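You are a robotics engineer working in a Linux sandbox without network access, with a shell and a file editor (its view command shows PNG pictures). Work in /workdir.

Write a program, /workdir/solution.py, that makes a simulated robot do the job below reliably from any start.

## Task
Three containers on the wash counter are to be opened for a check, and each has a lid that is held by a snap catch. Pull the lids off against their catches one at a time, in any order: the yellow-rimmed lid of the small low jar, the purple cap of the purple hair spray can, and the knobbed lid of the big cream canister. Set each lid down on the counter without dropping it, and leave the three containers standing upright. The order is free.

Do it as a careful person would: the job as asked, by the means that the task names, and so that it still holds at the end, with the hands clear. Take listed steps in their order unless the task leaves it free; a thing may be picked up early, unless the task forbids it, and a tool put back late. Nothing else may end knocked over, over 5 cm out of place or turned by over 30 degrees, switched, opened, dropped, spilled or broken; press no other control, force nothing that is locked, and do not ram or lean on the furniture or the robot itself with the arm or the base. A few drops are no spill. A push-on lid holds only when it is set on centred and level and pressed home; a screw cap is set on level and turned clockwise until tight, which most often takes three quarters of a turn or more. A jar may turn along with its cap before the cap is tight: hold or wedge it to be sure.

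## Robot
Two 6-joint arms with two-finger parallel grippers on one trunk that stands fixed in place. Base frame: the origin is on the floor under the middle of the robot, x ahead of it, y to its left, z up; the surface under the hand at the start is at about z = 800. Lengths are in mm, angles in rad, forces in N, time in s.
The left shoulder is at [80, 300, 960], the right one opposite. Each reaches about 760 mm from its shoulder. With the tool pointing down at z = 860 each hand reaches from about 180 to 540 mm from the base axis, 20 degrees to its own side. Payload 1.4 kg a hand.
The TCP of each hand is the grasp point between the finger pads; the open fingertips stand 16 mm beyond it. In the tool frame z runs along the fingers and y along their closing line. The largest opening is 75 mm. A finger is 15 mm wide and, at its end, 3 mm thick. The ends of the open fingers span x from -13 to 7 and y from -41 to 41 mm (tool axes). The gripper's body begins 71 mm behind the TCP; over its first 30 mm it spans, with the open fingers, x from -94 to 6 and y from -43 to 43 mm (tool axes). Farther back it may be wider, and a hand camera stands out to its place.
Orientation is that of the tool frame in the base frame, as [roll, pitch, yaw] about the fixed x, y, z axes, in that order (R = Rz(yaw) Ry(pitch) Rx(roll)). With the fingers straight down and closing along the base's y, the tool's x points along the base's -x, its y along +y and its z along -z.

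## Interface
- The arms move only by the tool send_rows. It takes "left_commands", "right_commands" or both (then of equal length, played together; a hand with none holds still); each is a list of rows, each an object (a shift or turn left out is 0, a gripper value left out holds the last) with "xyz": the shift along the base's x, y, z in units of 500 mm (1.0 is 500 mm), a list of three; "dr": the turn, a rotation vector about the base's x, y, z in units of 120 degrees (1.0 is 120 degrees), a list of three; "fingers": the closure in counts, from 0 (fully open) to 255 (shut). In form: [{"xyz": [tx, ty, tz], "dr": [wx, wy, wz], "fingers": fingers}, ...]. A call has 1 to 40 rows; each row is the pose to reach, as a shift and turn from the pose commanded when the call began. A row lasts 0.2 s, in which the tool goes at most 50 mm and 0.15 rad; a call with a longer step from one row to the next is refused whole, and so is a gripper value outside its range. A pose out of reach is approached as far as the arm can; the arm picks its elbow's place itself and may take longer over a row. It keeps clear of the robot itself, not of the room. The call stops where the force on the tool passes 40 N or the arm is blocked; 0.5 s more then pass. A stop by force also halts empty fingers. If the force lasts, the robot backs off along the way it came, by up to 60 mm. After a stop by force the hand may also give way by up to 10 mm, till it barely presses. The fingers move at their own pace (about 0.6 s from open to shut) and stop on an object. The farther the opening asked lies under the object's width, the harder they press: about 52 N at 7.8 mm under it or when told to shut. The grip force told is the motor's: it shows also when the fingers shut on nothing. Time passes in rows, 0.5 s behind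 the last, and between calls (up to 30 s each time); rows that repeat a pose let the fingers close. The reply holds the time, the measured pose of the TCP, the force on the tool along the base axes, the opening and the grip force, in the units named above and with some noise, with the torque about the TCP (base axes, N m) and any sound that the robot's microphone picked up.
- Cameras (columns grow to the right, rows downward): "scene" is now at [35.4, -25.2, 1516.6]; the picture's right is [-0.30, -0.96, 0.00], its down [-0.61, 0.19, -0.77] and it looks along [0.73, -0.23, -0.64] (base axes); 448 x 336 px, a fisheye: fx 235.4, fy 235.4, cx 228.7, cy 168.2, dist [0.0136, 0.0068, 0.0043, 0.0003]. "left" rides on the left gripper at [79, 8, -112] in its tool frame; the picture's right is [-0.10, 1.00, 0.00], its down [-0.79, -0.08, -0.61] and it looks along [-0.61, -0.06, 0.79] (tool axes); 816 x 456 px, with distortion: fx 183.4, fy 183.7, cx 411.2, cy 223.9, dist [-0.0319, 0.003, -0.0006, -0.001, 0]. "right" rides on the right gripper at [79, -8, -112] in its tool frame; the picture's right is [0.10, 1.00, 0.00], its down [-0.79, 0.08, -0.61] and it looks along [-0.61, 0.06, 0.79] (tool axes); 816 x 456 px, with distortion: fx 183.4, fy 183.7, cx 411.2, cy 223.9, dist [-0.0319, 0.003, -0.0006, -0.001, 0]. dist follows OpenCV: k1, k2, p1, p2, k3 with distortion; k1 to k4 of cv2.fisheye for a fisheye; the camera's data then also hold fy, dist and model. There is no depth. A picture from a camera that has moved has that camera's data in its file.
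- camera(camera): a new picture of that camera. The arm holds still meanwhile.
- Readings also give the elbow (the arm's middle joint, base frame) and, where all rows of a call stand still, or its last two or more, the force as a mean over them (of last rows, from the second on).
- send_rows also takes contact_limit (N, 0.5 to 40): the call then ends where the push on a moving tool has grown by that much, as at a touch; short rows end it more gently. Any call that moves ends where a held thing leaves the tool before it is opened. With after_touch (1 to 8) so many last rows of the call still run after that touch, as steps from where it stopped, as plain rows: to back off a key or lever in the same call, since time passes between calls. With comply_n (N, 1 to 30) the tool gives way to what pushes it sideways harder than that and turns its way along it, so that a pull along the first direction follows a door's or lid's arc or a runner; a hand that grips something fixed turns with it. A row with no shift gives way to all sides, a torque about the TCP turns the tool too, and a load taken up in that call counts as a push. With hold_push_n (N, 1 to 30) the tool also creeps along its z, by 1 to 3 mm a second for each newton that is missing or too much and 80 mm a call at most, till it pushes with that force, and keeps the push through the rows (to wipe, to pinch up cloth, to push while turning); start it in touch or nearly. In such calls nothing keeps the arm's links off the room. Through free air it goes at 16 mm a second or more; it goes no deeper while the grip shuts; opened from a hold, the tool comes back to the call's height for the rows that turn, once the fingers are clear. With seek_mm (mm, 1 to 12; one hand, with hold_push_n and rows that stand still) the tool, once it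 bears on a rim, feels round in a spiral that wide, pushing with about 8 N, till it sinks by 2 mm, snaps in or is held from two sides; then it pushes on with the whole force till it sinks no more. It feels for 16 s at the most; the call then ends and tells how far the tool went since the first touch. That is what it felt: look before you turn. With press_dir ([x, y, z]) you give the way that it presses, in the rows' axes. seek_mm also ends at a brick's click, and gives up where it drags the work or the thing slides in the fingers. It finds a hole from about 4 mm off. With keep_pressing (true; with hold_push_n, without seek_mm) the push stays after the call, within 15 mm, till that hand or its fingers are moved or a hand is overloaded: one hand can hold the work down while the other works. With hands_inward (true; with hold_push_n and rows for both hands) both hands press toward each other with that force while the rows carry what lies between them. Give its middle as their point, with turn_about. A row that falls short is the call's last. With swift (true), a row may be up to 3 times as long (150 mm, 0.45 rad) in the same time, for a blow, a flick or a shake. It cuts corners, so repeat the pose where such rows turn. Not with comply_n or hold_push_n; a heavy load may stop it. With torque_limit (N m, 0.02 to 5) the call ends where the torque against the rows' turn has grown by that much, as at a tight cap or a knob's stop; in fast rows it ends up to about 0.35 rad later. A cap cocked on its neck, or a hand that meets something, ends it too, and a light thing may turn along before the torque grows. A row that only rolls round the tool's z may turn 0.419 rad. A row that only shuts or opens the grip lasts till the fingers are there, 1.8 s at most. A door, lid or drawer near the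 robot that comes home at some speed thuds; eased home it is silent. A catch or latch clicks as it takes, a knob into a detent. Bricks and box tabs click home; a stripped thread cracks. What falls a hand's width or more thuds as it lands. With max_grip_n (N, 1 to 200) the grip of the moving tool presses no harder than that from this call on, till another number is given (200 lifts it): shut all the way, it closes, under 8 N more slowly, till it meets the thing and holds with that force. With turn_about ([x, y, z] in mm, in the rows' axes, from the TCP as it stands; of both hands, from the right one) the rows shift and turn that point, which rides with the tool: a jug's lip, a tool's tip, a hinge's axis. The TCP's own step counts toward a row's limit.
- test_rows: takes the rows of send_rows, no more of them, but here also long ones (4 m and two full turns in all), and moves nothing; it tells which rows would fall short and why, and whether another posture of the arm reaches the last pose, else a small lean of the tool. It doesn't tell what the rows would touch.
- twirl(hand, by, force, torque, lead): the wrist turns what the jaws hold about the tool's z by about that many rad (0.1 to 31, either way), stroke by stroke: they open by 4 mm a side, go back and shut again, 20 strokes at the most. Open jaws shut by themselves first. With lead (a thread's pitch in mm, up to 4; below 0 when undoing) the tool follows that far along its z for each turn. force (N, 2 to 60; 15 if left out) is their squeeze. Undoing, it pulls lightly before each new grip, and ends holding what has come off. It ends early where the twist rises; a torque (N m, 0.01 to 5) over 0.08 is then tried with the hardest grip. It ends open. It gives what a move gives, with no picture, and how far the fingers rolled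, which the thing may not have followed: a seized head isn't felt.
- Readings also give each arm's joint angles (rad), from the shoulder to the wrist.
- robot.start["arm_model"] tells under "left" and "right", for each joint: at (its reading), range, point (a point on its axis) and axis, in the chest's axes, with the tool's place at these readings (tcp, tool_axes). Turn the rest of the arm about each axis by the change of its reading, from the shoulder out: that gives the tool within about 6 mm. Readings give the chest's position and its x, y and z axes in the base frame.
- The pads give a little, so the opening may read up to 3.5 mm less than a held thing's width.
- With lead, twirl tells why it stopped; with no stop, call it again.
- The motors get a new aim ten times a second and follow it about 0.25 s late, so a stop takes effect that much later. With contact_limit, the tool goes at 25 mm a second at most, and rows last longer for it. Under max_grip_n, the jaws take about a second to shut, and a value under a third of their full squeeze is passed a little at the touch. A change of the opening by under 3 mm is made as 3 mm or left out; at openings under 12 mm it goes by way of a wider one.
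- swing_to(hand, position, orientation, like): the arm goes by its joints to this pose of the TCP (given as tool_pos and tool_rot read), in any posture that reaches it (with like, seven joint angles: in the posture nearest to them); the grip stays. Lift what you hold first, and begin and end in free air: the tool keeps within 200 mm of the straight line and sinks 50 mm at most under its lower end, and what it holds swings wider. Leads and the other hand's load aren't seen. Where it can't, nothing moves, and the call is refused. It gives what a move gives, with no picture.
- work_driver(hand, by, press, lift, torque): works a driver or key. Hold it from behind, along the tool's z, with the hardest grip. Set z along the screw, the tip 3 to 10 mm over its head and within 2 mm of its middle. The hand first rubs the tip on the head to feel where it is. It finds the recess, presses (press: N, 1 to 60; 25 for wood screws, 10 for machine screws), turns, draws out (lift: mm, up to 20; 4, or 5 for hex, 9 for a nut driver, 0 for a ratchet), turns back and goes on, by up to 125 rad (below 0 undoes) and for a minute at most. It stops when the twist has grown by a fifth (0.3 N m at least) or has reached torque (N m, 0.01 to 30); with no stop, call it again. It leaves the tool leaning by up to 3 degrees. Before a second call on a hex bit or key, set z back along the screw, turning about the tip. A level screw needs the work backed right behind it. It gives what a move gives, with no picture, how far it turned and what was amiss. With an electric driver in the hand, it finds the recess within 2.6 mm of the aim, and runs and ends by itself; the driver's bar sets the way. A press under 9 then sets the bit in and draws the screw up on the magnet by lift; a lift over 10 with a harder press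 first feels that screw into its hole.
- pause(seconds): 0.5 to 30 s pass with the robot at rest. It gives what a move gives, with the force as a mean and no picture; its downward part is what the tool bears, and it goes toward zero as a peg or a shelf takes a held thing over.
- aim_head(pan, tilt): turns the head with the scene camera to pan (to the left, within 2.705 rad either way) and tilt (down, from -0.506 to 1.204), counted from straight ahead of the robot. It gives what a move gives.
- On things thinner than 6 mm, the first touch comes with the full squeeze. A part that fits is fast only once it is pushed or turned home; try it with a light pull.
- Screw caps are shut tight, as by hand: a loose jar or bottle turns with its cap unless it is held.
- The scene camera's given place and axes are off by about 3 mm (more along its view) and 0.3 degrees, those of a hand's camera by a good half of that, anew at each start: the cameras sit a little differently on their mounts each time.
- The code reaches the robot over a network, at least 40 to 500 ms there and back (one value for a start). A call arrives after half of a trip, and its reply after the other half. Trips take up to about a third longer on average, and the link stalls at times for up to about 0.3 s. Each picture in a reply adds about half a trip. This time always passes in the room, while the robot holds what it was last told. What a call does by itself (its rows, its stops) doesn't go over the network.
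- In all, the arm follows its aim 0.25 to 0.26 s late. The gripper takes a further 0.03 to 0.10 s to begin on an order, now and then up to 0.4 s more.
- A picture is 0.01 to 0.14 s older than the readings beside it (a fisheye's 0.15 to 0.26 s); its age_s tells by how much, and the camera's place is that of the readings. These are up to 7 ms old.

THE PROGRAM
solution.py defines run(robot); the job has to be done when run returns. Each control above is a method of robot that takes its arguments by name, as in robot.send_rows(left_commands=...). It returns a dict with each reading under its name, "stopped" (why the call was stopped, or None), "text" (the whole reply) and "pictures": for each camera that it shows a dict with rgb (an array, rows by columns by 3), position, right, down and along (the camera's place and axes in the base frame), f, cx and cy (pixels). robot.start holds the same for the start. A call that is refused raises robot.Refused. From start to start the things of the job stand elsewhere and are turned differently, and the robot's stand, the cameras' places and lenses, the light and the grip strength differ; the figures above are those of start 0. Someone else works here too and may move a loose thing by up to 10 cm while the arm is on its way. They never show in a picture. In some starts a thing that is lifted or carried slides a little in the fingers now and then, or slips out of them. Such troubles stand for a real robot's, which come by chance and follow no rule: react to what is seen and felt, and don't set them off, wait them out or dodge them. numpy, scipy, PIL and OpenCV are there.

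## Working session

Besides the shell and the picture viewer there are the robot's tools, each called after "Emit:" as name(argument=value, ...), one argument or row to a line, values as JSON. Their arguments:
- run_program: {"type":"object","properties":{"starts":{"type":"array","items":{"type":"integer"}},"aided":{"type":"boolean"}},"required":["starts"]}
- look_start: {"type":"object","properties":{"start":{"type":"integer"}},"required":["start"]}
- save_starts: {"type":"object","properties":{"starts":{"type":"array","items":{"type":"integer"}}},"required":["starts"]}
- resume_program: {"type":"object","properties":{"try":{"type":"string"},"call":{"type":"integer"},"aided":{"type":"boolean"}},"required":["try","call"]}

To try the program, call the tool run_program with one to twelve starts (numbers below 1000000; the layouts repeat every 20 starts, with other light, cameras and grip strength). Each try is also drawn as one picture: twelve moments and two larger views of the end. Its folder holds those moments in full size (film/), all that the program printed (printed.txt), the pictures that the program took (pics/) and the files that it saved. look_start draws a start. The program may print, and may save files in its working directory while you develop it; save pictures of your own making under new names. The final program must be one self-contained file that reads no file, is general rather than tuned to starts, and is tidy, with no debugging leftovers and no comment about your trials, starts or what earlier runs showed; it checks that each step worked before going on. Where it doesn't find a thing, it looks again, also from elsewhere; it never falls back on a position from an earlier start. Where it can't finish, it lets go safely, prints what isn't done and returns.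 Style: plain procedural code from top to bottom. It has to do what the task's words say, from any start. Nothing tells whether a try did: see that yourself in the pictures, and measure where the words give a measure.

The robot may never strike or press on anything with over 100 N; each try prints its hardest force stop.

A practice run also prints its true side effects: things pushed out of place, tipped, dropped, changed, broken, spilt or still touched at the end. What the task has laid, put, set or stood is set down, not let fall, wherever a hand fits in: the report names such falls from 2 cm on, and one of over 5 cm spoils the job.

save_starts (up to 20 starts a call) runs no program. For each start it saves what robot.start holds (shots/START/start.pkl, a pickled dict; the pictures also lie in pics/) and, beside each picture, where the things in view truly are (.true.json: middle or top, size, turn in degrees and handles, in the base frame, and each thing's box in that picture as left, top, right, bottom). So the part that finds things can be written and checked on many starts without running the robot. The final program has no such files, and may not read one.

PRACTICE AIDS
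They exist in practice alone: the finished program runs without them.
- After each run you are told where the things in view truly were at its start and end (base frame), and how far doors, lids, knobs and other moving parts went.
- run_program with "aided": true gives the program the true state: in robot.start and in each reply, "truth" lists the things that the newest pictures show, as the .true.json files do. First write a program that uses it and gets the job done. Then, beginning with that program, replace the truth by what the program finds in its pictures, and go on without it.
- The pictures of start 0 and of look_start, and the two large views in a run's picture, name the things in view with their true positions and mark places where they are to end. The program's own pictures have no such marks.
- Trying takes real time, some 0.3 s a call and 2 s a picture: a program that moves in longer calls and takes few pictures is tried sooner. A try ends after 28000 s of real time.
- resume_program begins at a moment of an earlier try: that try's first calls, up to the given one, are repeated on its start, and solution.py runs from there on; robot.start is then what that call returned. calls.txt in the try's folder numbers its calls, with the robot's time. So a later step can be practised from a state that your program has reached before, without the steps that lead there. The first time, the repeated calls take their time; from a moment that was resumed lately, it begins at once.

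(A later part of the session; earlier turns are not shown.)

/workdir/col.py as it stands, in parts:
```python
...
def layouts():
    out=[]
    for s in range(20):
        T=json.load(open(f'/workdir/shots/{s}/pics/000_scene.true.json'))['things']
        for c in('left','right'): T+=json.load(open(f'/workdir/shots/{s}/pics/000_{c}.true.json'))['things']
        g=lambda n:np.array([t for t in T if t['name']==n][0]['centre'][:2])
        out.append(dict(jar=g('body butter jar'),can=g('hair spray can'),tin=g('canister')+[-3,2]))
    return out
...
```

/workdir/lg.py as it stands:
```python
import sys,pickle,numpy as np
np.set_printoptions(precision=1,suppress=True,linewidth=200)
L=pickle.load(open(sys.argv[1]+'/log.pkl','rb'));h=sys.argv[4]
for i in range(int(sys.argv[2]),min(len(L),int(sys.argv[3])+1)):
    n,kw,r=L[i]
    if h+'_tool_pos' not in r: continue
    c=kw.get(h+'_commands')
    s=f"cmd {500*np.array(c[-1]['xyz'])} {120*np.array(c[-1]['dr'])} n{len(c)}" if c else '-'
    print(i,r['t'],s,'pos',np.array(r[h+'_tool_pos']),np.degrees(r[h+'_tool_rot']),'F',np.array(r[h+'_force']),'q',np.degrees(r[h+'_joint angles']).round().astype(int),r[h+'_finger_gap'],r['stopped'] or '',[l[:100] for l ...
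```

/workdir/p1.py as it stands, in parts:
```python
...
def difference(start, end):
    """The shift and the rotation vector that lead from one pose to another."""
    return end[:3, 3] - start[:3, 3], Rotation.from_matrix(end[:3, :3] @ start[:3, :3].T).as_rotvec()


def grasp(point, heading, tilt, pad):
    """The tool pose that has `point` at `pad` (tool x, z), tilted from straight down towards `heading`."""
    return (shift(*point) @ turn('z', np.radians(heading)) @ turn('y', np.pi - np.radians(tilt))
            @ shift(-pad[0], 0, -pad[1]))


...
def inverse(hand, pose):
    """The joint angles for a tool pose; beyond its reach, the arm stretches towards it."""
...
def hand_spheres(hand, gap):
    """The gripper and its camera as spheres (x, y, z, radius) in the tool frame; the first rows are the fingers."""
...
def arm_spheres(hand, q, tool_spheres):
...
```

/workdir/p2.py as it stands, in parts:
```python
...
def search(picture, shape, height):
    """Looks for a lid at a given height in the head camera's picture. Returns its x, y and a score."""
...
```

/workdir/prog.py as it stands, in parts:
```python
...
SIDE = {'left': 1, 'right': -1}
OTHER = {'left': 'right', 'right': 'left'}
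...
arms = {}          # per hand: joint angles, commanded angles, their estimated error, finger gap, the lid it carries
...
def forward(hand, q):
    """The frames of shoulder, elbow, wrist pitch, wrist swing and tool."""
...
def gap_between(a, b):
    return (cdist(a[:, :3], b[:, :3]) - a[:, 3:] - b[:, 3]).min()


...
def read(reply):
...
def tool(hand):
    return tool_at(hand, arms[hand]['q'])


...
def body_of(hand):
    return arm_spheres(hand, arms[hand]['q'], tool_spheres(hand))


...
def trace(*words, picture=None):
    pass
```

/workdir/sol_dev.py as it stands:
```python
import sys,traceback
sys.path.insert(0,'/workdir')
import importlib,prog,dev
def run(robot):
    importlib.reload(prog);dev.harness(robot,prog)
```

View /workdir/runs/020_start212/film.png

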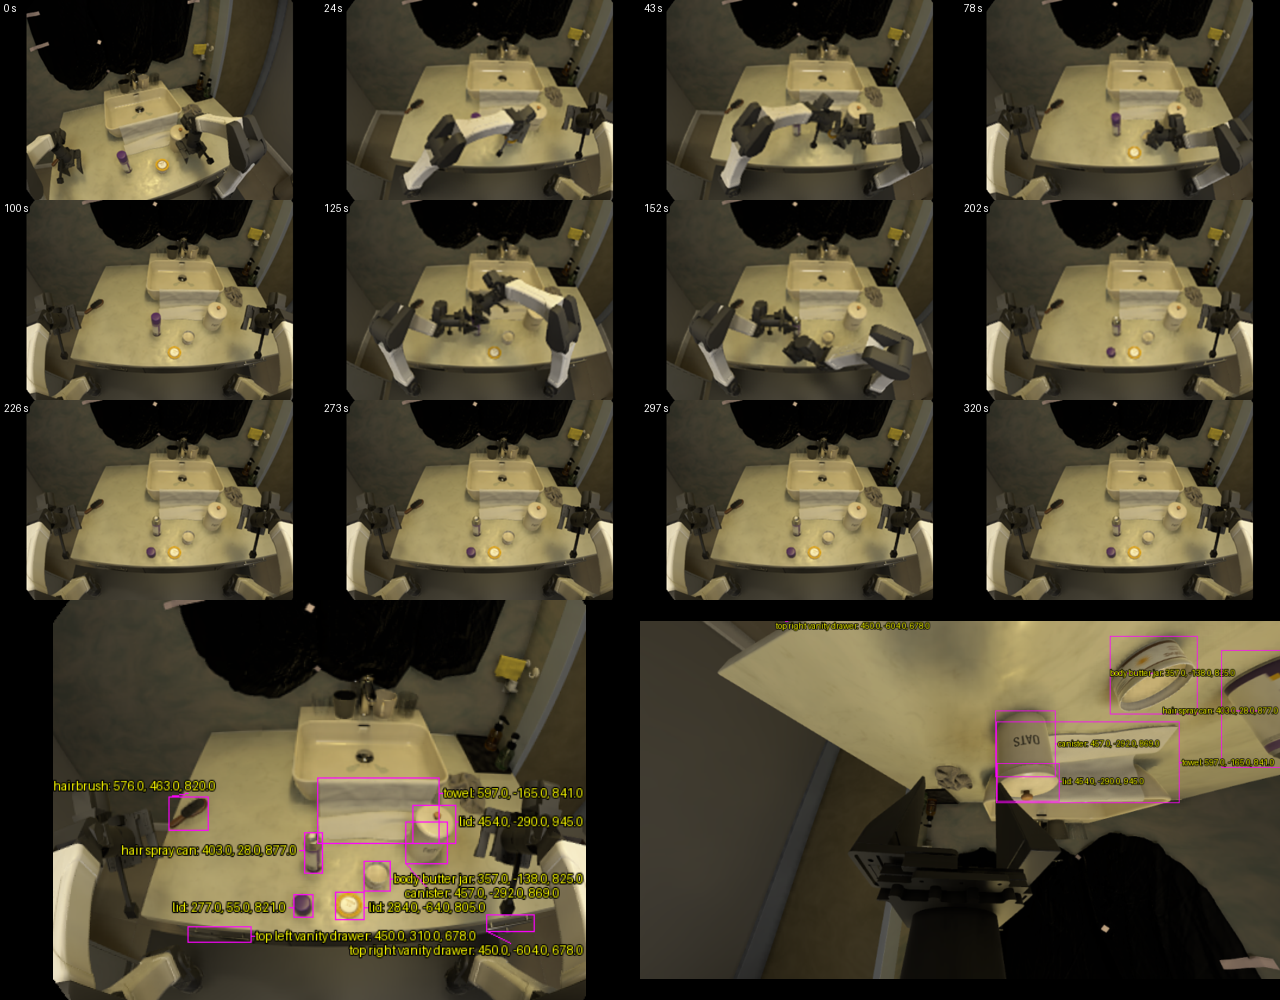

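```bash
cd /workdir; python3 lg.py runs/020_start212 101 116 right | cut -c1-170;  python3 jl.py runs/020_start212 101 116 right; python3 -c "
import pickle
L=pickle.load(open('runs/020_start212/log.pkl','rb'))
for j in L[0][2]['arm_model']['right']['joints'] if 'joints' in L[0][2]['arm_model']['right'] else L[0][2]['arm_model']['right']: print(j)
print(L[106][2]['text'])"
```

```text
102 181.3 cmd [ 99.8 100.3  12.4] [ -1.6 -10.   19.9] n7 pos [ 392.9 -273.7 1012.9] [178.7  44.5 177.3] F [-3.5 -1.  -1.8] q [  6 -16   0 120  32  95   6] 74.7  
105 184.5 cmd [ 33.6  -0.2 -50.4] [-0.4  1.8  0.3] n8 pos [ 432.3 -272.7  970. ] [179.2  43.8 177.7] F [-0.7  1.7  1.6] q [  6  -6   0 121  22  95   6] 74.7  
106 185.6 cmd [-7.7 -5.7  6.4] [-0.  -0.   0.3] n2 pos [ 427.3 -277.7  972.1] [179.2  43.4 178. ] F [3.5 1.2 0.5] q [  5  -7   0 121  23  94   5] 74.7  
107 186.7 cmd [0.1 0.  0.2] [ 0. -0.  0.] n2 pos [ 427.2 -277.7  972. ] [179.2  43.4 178. ] F [3.2 0.1 0.7] q [  5  -7   0 121  23  94   5] 74.7  
108 187.8 cmd [0.3 0.  0.5] [ 0.  -0.1  0. ] n2 pos [ 427.2 -277.8  972. ] [179.2  43.4 178. ] F [2.9 2.  0.2] q [  5  -7   0 121  23  94   5] 74.7  
109 188.9 cmd [0.3 0.  0.5] [ 0.  -0.1 -0. ] n2 pos [ 427.  -278.1  971.9] [179.2  43.3 178. ] F [2.6 1.2 0.2] q [  5  -7   0 121  23  94   5] 74.7  
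110 189.9 cmd [0.3 0.  0.5] [ 0.  -0.1  0. ] n2 pos [ 426.4 -278.2  972.2] [179.3  43.6 178.2] F [3.5 0.7 1.4] q [  5  -8   0 122  22  94   5] 74.7  
111 191.0 cmd [1.9 0.1 3.1] [ 0.  -0.5 -0. ] n2 pos [ 425.8 -278.3  971.8] [179.4  43.4 178.2] F [-1.4  1.3 -3. ] q [  5  -8   0 122  23  94   5] 74.7  
112 192.1 cmd [1.8 0.  3. ] [ 0.  -0.4  0. ] n2 pos [ 427.5 -277.9  974.4] [179.3  43.8 178.2] F [-1.2 -0.5 -2.9] q [  5  -8   0 121  23  94   5] 74.7  
113 193.2 cmd [0.3 0.  0.5] [ 0.  -0.1 -0. ] n2 pos [ 427.5 -277.9  974.5] [179.3  43.9 178.2] F [-1.4  0.4 -2.5] q [  5  -8   0 121  23  94   5] 74.7  
114 194.3 cmd [0.7 0.  1.2] [ 0.  -0.2  0. ] n2 pos [ 428.5 -277.6  975.9] [179.3  44.1 178.2] F [ 0.5  0.2 -1.6] q [  5  -8   0 121  23  94   5] 74.7  
115 195.3 cmd [-0.4 -0.  -0.7] [-0.   0.1 -0. ] n2 pos [ 428.5 -278.1  975.9] [179.3  44.1 178.1] F [0.3 0.2 0.1] q [  5  -8   0 121  23  94   5] 74.7  
116 196.6 cmd [ 8.4 14.1 -8.9] [ 0.1  0.  -0. ] n3 pos [ 434.4 -265.3  969.3] [179.3  44.2 178.5] F [-3.  -0.9 -1.3] q [  7  -6   0 121  21  95   6] 74.7  
102 dcmd   419   181   -70  -285   -45    53 | moved   378   190   -91  -267   -32    17 | lag   -52   -27   -25    36    37   -38
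105 dcmd    -6   167    57  -192     4   -11 | moved    -9   180    21  -188     5   -11 | lag   -49   -41    11    32    35   -39
106 dcmd   -21   -35     3    31    18   -20 | moved   -17   -18     4    20    14   -15 | lag   -53   -58    11    43    39   -44
107 dcmd     0     0    -1    -0    -0     0 | moved     0    -0     1    -0    -0     0 | lag   -53   -57    10    43    40   -44
108 dcmd     0    -0    -1     0    -0     0 | moved    -0    -0     0    -0     0    -0 | lag   -53   -57     8    43    39   -44
109 dcmd     0     0    -1    -0    -0     0 | moved    -2    -0     0     1     3    -2 | lag   -51   -57     7    43    36   -42
110 dcmd    -0     0    -1    -0     0    -0 | moved     0    -6     7    -6    -1    -2 | lag   -51   -51    -1    48    37   -40
111 dcmd    -0    -0    -8     0     0    -0 | moved     1     0    -0     3    -2     1 | lag   -52   -51    -9    45    39   -41
112 dcmd     0    -0    -8     0    -0     0 | moved     0    -0    -7    -0     1    -0 | lag   -52   -51   -10    45    38   -40
113 dcmd    -0     0    -1    -0     0    -0 | moved     1    -1     2    -2    -2     0 | lag   -53   -50   -13    48    39   -40
114 dcmd     0    -0    -3     0    -0     0 | moved     1     1    -5     1    -1     0 | lag   -54   -51   -11    47    40   -41
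115 dcmd     0     0     2    -0    -0     0 | moved    -1    -0     0    -0     0    -0 | lag   -52   -50   -10    47    40   -41
116 dcmd    48    40     2   -41   -33    36 | moved    40    32    -1   -30   -23    24 | lag   -44   -42    -7    36    30   -29
at
range
point
axis
slides
tcp
tool_axes
t: 185.6
left_tool_pos: [284.3, 393.2, 1002.4]
left_tool_rot: [3.096, 0.573, -2.784]
left_force: [0.9, 0.8, -2.4]
left_wrist_torque: [0.0, -0.05, 0.0]
left_finger_gap: 74.7
left_grip_force: 0.0
left_joint angles: [-0.365, -0.473, 0.0, 2.152, 0.892, 1.613, -0.007]
left_elbow: [-34.0, 263.8, 1195.1]
right_tool_pos: [427.3, -277.7, 972.1]
right_tool_rot: [3.128, 0.757, 3.106]
right_force: [3.5, 1.2, 0.5]
right_wrist_torque: [0.03, -0.07, -0.08]
right_finger_gap: 74.7
right_grip_force: 0.0
right_joint angles: [0.08, -0.126, 0.0, 2.117, 0.396, 1.637, 0.084]
right_elbow: [47.1, -301.0, 1221.8]
right joints allow a turn about the tool's z of: [1.92, -2.094]
chest position: [-0.0, 0.1, 959.9]
chest axes: [[1.0, 0.0, 0.0], [0.0, 1.0, 0.0], [0.0, 0.0, 1.0]]
head pan, tilt: [-0.002, 0.852]
```

```bash
cd /workdir; python3 jl.py runs/020_start212 76 103 right; grep '#' runs/020_start212/trace.txt | cut -c1-250; grep -h '   #' runs/0{19,20}_*/trace.txt | grep -v heard | cut -c1-250
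```

```text
 76 dcmd    -4     0     0    -4    10     2 | moved    -3    -1     2    -3     7     3 | lag    -5     4     8   -12    13     1
 77 dcmd     0     0     0     0     0     0 | moved    -1     2    -2     1     4    -3 | lag    -4     2    11   -13     9     4
 78 dcmd     0    -6    -4    -7    10     0 | moved    -1    -0     0    -1     2     0 | lag    -3    -3     6   -20    17     4
 79 dcmd     0    -6    -4    -7    10     0 | moved    -1    -4     3    -7    10     6 | lag    -2    -4    -1   -19    17    -2
 80 dcmd     4     3  -207   229   -37    -7 | moved     1     2  -197   202   -13    -8 | lag     1    -3   -11     8    -7    -2
 83 dcmd   405  -212   719  -625  -230   909 | moved   402  -210   698  -603  -230   901 | lag     4    -3     7   -10    -5     4
 84 dcmd    65  -195   511  -727  -613   131 | moved    66  -187   512  -729  -611   130 | lag     3   -10     6    -8    -6     5
 85 dcmd     3   115    54  -157    -7     5 | moved     5    96    52  -150   -12     9 | lag     1     8     8   -15    -1     1
 86 dcmd    -3    12    -1   -23     7    -5 | moved    -3    10     3   -23     8     0 | lag     1    11     4   -15    -2    -4
 87 dcmd     0    15     4   -20    -0     0 | moved    -2    15    -1   -13     2    -1 | lag     3    11     9   -22    -3    -3
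 88 dcmd    -0    16     4   -20     0    -0 | moved     1    16     3   -21    -1     0 | lag     2    11     9   -21    -2    -4
 89 dcmd     0    16     4   -20    -0     0 | moved     1    15     2   -20    -1     1 | lag     0    11    11   -20    -1    -4
 90 dcmd     0    16     3   -20     0     0 | moved    -0     3     7   -17    -1     0 | lag     1    24     8   -23    -0    -5
 91 dcmd     0    16     3   -19    -0     0 | moved    -1    17     0   -35     2    -1 | lag     1    24    10    -7    -2    -4
 92 dcmd    -0    17     3   -19     0    -0 | moved     2    14     3   -36    -2     0 | lag    -1    27    10     9    -1    -4
 93 dcmd     0   -17    -2    -3    -0     0 | moved     1    -1     1    -2    -1     0 | lag    -1    11     7     8    -0    -4
 94 dcmd     0     0     0     0     0     0 | moved     1    -0     5    -1    -1    -0 | lag    -2    11     3     9     1    -4
 95 dcmd    -2  -375   190   166     2    -1 | moved    -4  -240   134   107     4    -2 | lag    -0  -124    58    68    -1    -3
 96 dcmd -1384  -433  -543  1351     7   -30 | moved -1288  -539  -436  1364   -45    43 | lag   -96   -17   -49    55    51   -76
102 dcmd   419   181   -70  -285   -45    53 | moved   378   190   -91  -267   -32    17 | lag   -52   -27   -25    36    37   -38
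   # 26 44.8 send_rows ['heard: pop']
   # 79 131.4 send_rows ['heard: pop']
   # 95 161.0 send_rows ["right hand out of reach, approached as far as the arm can: row 5 (row 5: the arm would meet the robot's body; short by 7.0 mm and 0.0 rad)"]
   # 98 170.9 send_rows ["left hand out of reach, approached as far as the arm can: row 4 (row 4: the arm would meet the robot's body; short by 6.0 mm and 0.0 rad)"]
   # 95 161.0 send_rows ["right hand out of reach, approached as far as the arm can: row 5 (row 5: the arm would meet the robot's body; short by 7.0 mm and 0.0 rad)"]
```

```bash
cd /workdir; cat > body.py <<'E'
import pickle,sys,prog,numpy as np
from prog import *
np.set_printoptions(precision=0,suppress=True,linewidth=170)
L=pickle.load(open(sys.argv[1]+'/log.pkl','rb'))
for i,h in zip(sys.argv[2::2],sys.argv[3::2]):
    r=L[int(i)][2];arms.clear();read(r);b=body_of(h);d=np.hypot(b[:,0],b[:,1])-b[:,3];k=np.argsort(d)[:3]
    print(i,h,'tool',tool(h)[:3,3],'q',np.degrees(arms[h]['q']),'nearest',b[k],d[k],k,len(b),'other',gap_between(b,body_of(OTHER[h])))
    print([f[:3,3] for f in forward(h,arms[h]['q'])]); print([l for l in r['text'].split('\n') if 'reach' in l], len(L[int(i)][1].get(h+'_commands',[])))
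E
python3 body.py runs/020_start212 95 right 98 left
```

```text
95 right tool [256.  21. 862.] q [ 58.   4. 150. -30.  -1.   3.] nearest [[ 164. -131. 1031.   44.]
 [ 190.  -88. 1052.   40.]
 [ 150. -154. 1063.   44.]] [166. 170. 171.] [168 169 167] 173 other 82.05570686213747
[array([  70., -283.,  960.]), array([  79., -269., 1223.]), array([ 164., -131., 1031.]), array([197., -78., 990.]), array([256.,  21., 862.])]
["right hand out of reach, approached as far as the arm can: row 5 (row 5: the arm would meet the robot's body; short by 7.0 mm and 0.0 rad)"] 8
98 left tool [410.  34. 876.] q [-20.  25. 134. -43. -56.  21.] nearest [[ 100.  285. 1008.   48.]
 [ 121.  278. 1056.   48.]
 [  79.  293.  960.   48.]] [254. 255. 256.] [157 158 156] 173 other 362.2851104186072
[array([ 79., 293., 960.]), array([ 184.,  255., 1199.]), array([320., 205., 992.]), array([383., 183., 960.]), array([410.,  34., 876.])]
[] 4
```

```bash
cd /workdir; grep -l 'out of reach' runs/*/trace.txt; grep  'out of reach' runs/*/trace.txt | cut -c1-230; grep -h "would meet" -r runs/*/printed.txt | head
```

```text
runs/020_start209/trace.txt
runs/020_start212/trace.txt
runs/020_start209/trace.txt:   # 98 170.9 send_rows ["left hand out of reach, approached as far as the arm can: row 4 (row 4: the arm would meet the robot's body; short by 6.0 mm and 0.0 rad)"]
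runs/020_start212/trace.txt:   # 95 161.0 send_rows ["right hand out of reach, approached as far as the arm can: row 5 (row 5: the arm would meet the robot's body; short by 7.0 mm and 0.0 rad)"]
```

```bash
cd /workdir; python3 body.py runs/020_start209 98 left; python3 - <<'E'
import pickle,glob,numpy as np
rows=[]
for f in glob.glob('runs/0[12]*/log.pkl'):
    try: L=pickle.load(open(f,'rb'))
    except Exception: continue
    for i,(n,kw,r) in enumerate(L):
        if 'left_tool_pos' in r:
            for h in('left','right'):
                q=np.degrees(r[h+'_joint angles']); rows.append((q[3],q[1],q[4]-0,q[5],f[5:17],i,h))
rows.sort(reverse=True)
seen=set()
for r in rows:
    if (r[4],r[6]) in seen: continue
    seen.add((r[4],r[6]));print(np.round(r[:4]),r[4:])
    if len(seen)>10:break
E
```

```text
98 left tool [324. 222. 852.] q [-33. -13. 160.  -8.  37. -34.] nearest [[ 156.  237. 1073.   44.]
 [ 181.  220. 1044.   44.]
 [ 130.  254. 1102.   44.]] [240. 241. 241.] [167 168 166] 173 other 86.3380548954717
[array([ 77., 289., 960.]), array([  28.,  321., 1218.]), array([ 181.,  220., 1044.]), array([222., 194., 988.]), array([324., 222., 852.])]
["left hand out of reach, approached as far as the arm can: row 4 (row 4: the arm would meet the robot's body; short by 6.0 mm and 0.0 rad)"] 7
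[172.  -9. -61.  90.] ('010_start36/', 16, 'left')
[169.  -3. -65.  90.] ('010_start12/', 20, 'left')
[167.  -2. -63.  90.] ('010_start25/', 16, 'left')
[165. -17. -24.  91.] ('016_start2/l', 82, 'left')
[163. -41. -12. 116.] ('011_start39/', 35, 'left')
[160. -12.  -8. 127.] ('020_start209', 98, 'left')
[158. -15. -19.  91.] ('016_start17/', 75, 'right')
[158. -17.  -3. 131.] ('019_start103', 137, 'left')
[158. -31.   5.  91.] ('020_start102', 137, 'right')
[157. -32.   7.  91.] ('019_start102', 161, 'right')
[156.  -6.  -5.  45.] ('020_start212', 58, 'right')
```

```bash
cd /workdir; cat > body2.py <<'E'
import pickle,glob,prog,numpy as np
from prog import *
np.set_printoptions(precision=0,suppress=True,linewidth=170)
rows=[]
for f in sorted(glob.glob('runs/0[12]*/log.pkl')):
    try: L=pickle.load(open(f,'rb'))
    except Exception: continue
    for i,(n,kw,r) in enumerate(L):
        if n=='send_rows':
            arms.clear();read(r)
            for h in SIDE:
                if h+'_commands' not in kw: continue
                q=arms[h]['q'];b=body_of(h);n0=len(b)-17
                cam=b[n0-1,:3];fr=forward(h,q)
                up=b[n0:n0+6].copy()
                rows.append((np.linalg.norm(cam-fr[0][:3,3]),np.hypot(*cam[:2]),gap_between(b[:n0],up),gap_between(b[-4:],up),cam,f[5:17],i,h,'meet' in r['text']))
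for k in range(4):
    rows.sort(key=lambda r:r[k]);print('key',k)
    for r in rows[:6]: print(np.array(r[:4]),*r[4:])
for r in rows:
    if r[-1]: print(np.array(r[:4]),*r[4:])
E
python3 body2.py
```

```text
key 0
[ 97. 268.  33.  98.] [ 147. -223.  945.] 011_start42/ 60 right False
[109. 346.  45.  84.] [ 181. -295.  918.] 019_start102 161 right False
[115. 348.  51.  84.] [ 185. -294.  914.] 020_start102 137 right False
[123. 308.  59. 152.] [ 188. -244.  984.] 010_start12/ 10 right False
[124. 369.  55. 154.] [ 162. -331. 1048.] 010_start12/ 2 right False
[124. 369.  56. 154.] [ 163. -332. 1048.] 010_start12/ 15 right False
key 1
[293. 177. 216. 208.] [177.  10. 956.] 011_start39/ 17 left False
[244. 179. 179. 183.] [168. -61. 950.] 011_start42/ 58 right False
[196. 179. 132. 175.] [147. 102. 961.] 011_start39/ 23 left False
[321. 182. 220. 213.] [181. -13. 908.] 011_start39/ 21 left False
[288. 193. 219. 212.] [191.  25. 922.] 011_start39/ 27 left False
[345. 194. 206. 206.] [190. -40. 987.] 020_start212 8 left False
key 2
[ 97. 268.  33.  98.] [ 147. -223.  945.] 011_start42/ 60 right False
[109. 346.  45.  84.] [ 181. -295.  918.] 019_start102 161 right False
[115. 348.  51.  84.] [ 185. -294.  914.] 020_start102 137 right False
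[124. 369.  55. 154.] [ 162. -331. 1048.] 010_start12/ 2 right False
[124. 369.  56. 154.] [ 163. -332. 1048.] 010_start12/ 15 right False
[126. 368.  57. 155.] [ 163.  330. 1051.] 010_start12/ 1 left False
key 3
[207. 387.  82.  48.] [256. 291. 852.] 010_start36/ 16 left False
[209. 390.  84.  49.] [260. 291. 853.] 010_start36/ 20 left False
[225. 292. 100.  59.] [235. 172. 851.] 010_start12/ 20 left False
[222. 290. 100.  61.] [233. 173. 853.] 010_start12/ 16 left False
[247. 409. 115.  65.] [292. 287. 833.] 010_start36/ 18 left False
[231. 382. 110.  68.] [281. 259. 853.] 010_start25/ 16 left False
[176. 262.  94.  88.] [180. 191. 857.] 020_start209 98 left True
[233. 210. 160. 135.] [ 181. -106.  856.] 020_start212 95 right True
```

```bash
cd /workdir; cat > solution.py <<'E'
import sys,re
sys.path.insert(0,'/workdir')
import importlib,prog,numpy as np
def run(robot):
    importlib.reload(prog)
    from prog import read,tool,grasp,shift,difference,inverse,apply,arms,JOINT_MIN,JOINT_MAX,arm_spheres,hand_spheres
    read(robot.start);h='left';out=open('probe.txt','w')
    start=tool(h)
    for y in (-100,0,100,200,260,320,400):
      for z in (830,855,880,905,930,960,1000,1060):
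        best=None
        for tilt in (40,25,10,55):
          for head in (0,-30,30,-60,60):
            poses=[]
            for x in range(240,60,-6):
                P=grasp((0,0,0),head,tilt,(0,0));P[:3,3]=np.array([x,y,z])-P[:3,:3]@[85,8,-120]
                q=inverse(h,P)
                if np.any(q<JOINT_MIN+0.03) or np.any(q>JOINT_MAX-0.03): break
                poses.append((x,P))
            if best is None or len(poses)>len(best): best=poses
        if not best: print(y,z,'none',file=out);continue
        rows=[]
        for x,P in best:
            s,r=difference(start,P);rows.append({'xyz':(s/500).tolist(),'dr':(r/np.radians(120)).tolist()})
        t=robot.test_rows(left_commands=rows)['text']
        m=re.search(r'row (\d+)',t)
        if m:
            x,P=best[int(m.group(1))-1];b=arm_spheres(h,inverse(h,P),hand_spheres(h,75));c=b[np.abs(b[:,1])<230];k=np.argmin(c[:,0]-c[:,3]) if len(c) else 0
            print(y,z,'cam x',x,'min x sphere',c[k].round() if len(c) else None,t[-120:].replace('\n',' '),file=out)
        else: print(y,z,'ok to',best[-1][0],file=out)
    out.close()
E
```

```text
(no output)
```

Emit:
run_program(
  starts=[212],
  aided=true,
)

```text
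start 212: the program ran to its end; ended at 12 s after 56 calls; force stops 0; side effects: none; picture: runs/021_start212/film.png
truly, at the start (base frame, mm): body butter jar middle [350.0, -150.0, 825.0], turned -90.0 degrees; hair spray can middle [402.0, 29.0, 877.0], turned 126.0 degrees; canister middle [457.0, -292.0, 869.0], turned -91.0 degrees; lid middle [350.0, -150.0, 848.0], turned -90.0 degrees; lid middle [454.0, -290.0, 945.0], turned -91.0 degrees; top left vanity drawer middle [450.0, 310.0, 678.0], slid to 0.0 (shut 0.0, open 465.0); hairbrush middle [576.0, 463.0, 820.0], turned -42.0 degrees; lid middle [402.0, 29.0, 944.0], turned 126.0 degrees; towel middle [597.0, -165.0, 841.0], its own corners [[491.0, 17.0, 806.0], [484.0, -342.0, 814.0], [706.0, -345.0, 834.0], [706.0, 20.0, 832.0]], 45% lying open; second left vanity drawer middle [450.0, 310.0, 547.0], slid to 0.0 (shut 0.0, open 465.0); top right vanity drawer middle [450.0, -604.0, 678.0], slid to 0.0 (shut 0.0, open 465.0)
truly, at the end (base frame, mm): body butter jar middle [350.0, -150.0, 825.0], turned -90.0 degrees; hair spray can middle [402.0, 29.0, 877.0], turned 126.0 degrees; canister middle [457.0, -292.0, 869.0], turned -91.0 degrees; lid middle [350.0, -150.0, 848.0], turned -90.0 degrees; lid middle [454.0, -290.0, 945.0], turned -91.0 degrees; top left vanity drawer middle [450.0, 310.0, 678.0], slid to 0.0 (shut 0.0, open 465.0); hairbrush middle [576.0, 463.0, 820.0], turned -42.0 degrees; lid middle [402.0, 29.0, 944.0], turned 126.0 degrees; towel middle [597.0, -165.0, 841.0], its own corners [[491.0, 17.0, 806.0], [484.0, -342.0, 814.0], [706.0, -345.0, 834.0], [706.0, 20.0, 832.0]], 45% lying open; second left vanity drawer middle [450.0, 310.0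, 547.0], slid to 0.0 (shut 0.0, open 465.0); top right vanity drawer middle [450.0, -604.0, 678.0], slid to 0.0 (shut 0.0, open 465.0)
truly, parts that move: top left vanity drawer slides from 0 (shut) to 465 (open) mm: 0 at the start, 0 to 0 on the way, 0 at the end; second left vanity drawer slides from 0 (shut) to 465 (open) mm: 0 at the start, 0 to 0 on the way, 0 at the end; top right vanity drawer slides from 0 (shut) to 465 (open) mm: 0 at the start, 0 to 0 on the way, 0 at the end
```

```bash
cd /workdir; cp sol_dev.py solution.py; cut -c1-70 runs/021_start212/probe.txt | pr -2 -t -w 150; sed -n 1,3p runs/021_start212/probe.txt
```

```text
-100 830 cam x 174 min x sphere [  99.	214. 1035.   48.] lear posture	   200 930 ok to 66
-100 855 cam x 174 min x sphere [  97.	217. 1038.   48.] posture reac	   200 960 ok to 66
-100 880 ok to 66							   200 1000 ok to 66
-100 905 ok to 66							   200 1060 ok to 66
-100 930 ok to 66							   260 830 cam x 174 min x sphere [264. 213. 802.   6.]	 12: the arm woul
-100 960 ok to 66							   260 855 cam x 174 min x sphere [ 204.  229. 1053.   44.]  12: the arm
-100 1000 ok to 66							   260 880 cam x 114 min x sphere [206. 213. 901.   6.]	 posture reaches
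-100 1060 ok to 66							   260 905 cam x 108 min x sphere [200. 213. 926.   6.]	 posture reaches
0 830 cam x 174 min x sphere [ 109.  217. 1099.	  48.] lear posture re	   260 930 cam x 126 min x sphere [218. 213. 951.   6.] ar posture reache
0 855 cam x 174 min x sphere [ 105.  225. 1103.	  48.] posture reaches	   260 960 cam x 132 min x sphere [224. 213. 981.   6.] lear posture reac
0 880 ok to 66								   260 1000 cam x 108 min x sphere [ 200.  213. 1021.	 6.] lear posture
0 905 ok to 66								   260 1060 ok to 66
0 930 ok to 66								   320 830 cam x 174 min x sphere None	12: the arm would meet the robot'
0 960 ok to 66								   320 855 cam x 174 min x sphere None lear posture reaches the last pose
0 1000 ok to 66								   320 880 cam x 114 min x sphere None osture reaches the last pose from
0 1060 ok to 66								   320 905 cam x 114 min x sphere None osture reaches the last pose from
100 830 cam x 174 min x sphere [ 136.  214. 1181.   44.] lear posture	   320 930 cam x 132 min x sphere None	posture reaches the last pose fro
100 855 cam x 174 min x sphere [ 123.  228. 1190.   44.] posture reach	   320 960 cam x 138 min x sphere None	posture reaches the last pose fro
100 880 ok to 66							   320 1000 cam x 120 min x sphere None	 posture reaches the last pose fr
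100 905 ok to 66							   320 1060 ok to 66
100 930 ok to 66							   400 830 cam x 174 min x sphere None osture reaches the last pose from
100 960 ok to 66							   400 855 cam x 174 min x sphere None posture reaches the last pose from
100 1000 ok to 66							   400 880 cam x 96 min x sphere [ -31.	 221. 1184.   48.]  posture reach
100 1060 ok to 66							   400 905 ok to 66
200 830 cam x 174 min x sphere [ 187.  225. 1044.   44.] lear posture	   400 930 ok to 66
200 855 cam x 174 min x sphere [ 182.  228. 1065.   44.] r posture rea	   400 960 ok to 66
200 880 cam x 102 min x sphere [102. 200. 880.	16.] lear posture reac	   400 1000 ok to 66
200 905 ok to 66							   400 1060 ok to 66
-100 830 cam x 174 min x sphere [  99.  214. 1035.   48.] lear posture reaches the last pose from here; it does with the tool turned by [0.0, 0.524, 0.0] rad about the base axes)
-100 855 cam x 174 min x sphere [  97.  217. 1038.   48.] posture reaches the last pose from here; it does with the tool turned by [-0.14, 0.192, -0.122] rad about the base axes)
-100 880 ok to 66
```

```bash
cd /workdir; cat > sv.py <<'E'
import re,glob,sys,numpy as np
from col import layouts
LY=layouts();st={'jar':[],'can':[],'canister':[]}
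for f in sorted(sum((glob.glob(f'runs/{p}*/trace.txt') for p in sys.argv[1:]),[])):
    s=int(f.split('start')[1].split('/')[0]);L=LY[s%20]
    for l in open(f):
        m=re.match(r'\[(\d+)\] survey (\w+) \[(.*)\] ([\d.]+)',l)
        if m:
            n=m[2];p=np.array(m[3].split(),float);d=np.linalg.norm(p-L[{'canister':'tin'}.get(n,n)]);st[n].append((d,float(m[4]),f[5:17],m[1]))
for n,v in st.items():
    d=np.array([x[0] for x in v]);sc=np.array([x[1] for x in v]);ok=sc>0.35
    print(n,len(v),'accepted',ok.sum(),'dist pct',np.percentile(d[ok],[50,90,100]).round(1),'score pct',np.percentile(sc[ok],[0,5,50]).round(2))
    print('   worst',[(round(x[0]),)+x[1:] for x in sorted(v,reverse=True,key=lambda x:x[1]) if x[0]>10][:6])
E
python3 sv.py 019 020
```

```text
jar 38 accepted 28 dist pct [ 5.1  7.6 11.2] score pct [0.5 0.5 0.6]
   worst [(11, 0.62, '020_start211', '2'), (11, 0.62, '020_start211', '7'), (12, 0.05, '019_start101', '9'), (657, 0.01, '020_start212', '9'), (279, 0.0, '019_start102', '9'), (277, 0.0, '019_start117', '9')]
can 96 accepted 80 dist pct [ 6.7 10.4 19.1] score pct [0.4 0.4 0.5]
   worst [(10, 0.58, '020_start209', '63'), (10, 0.57, '020_start209', '7'), (10, 0.56, '020_start209', '61'), (15, 0.49, '020_start211', '7'), (15, 0.48, '020_start211', '2'), (14, 0.48, '020_start211', '64')]
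canister 162 accepted 116 dist pct [ 6.   8.5 14.9] score pct [0.4 0.6 0.7]
   worst [(14, 0.7, '020_start211', '2'), (14, 0.7, '020_start211', '20'), (14, 0.68, '020_start211', '64'), (14, 0.68, '020_start211', '107'), (14, 0.66, '020_start211', '7'), (14, 0.66, '020_start211', '9')]
```

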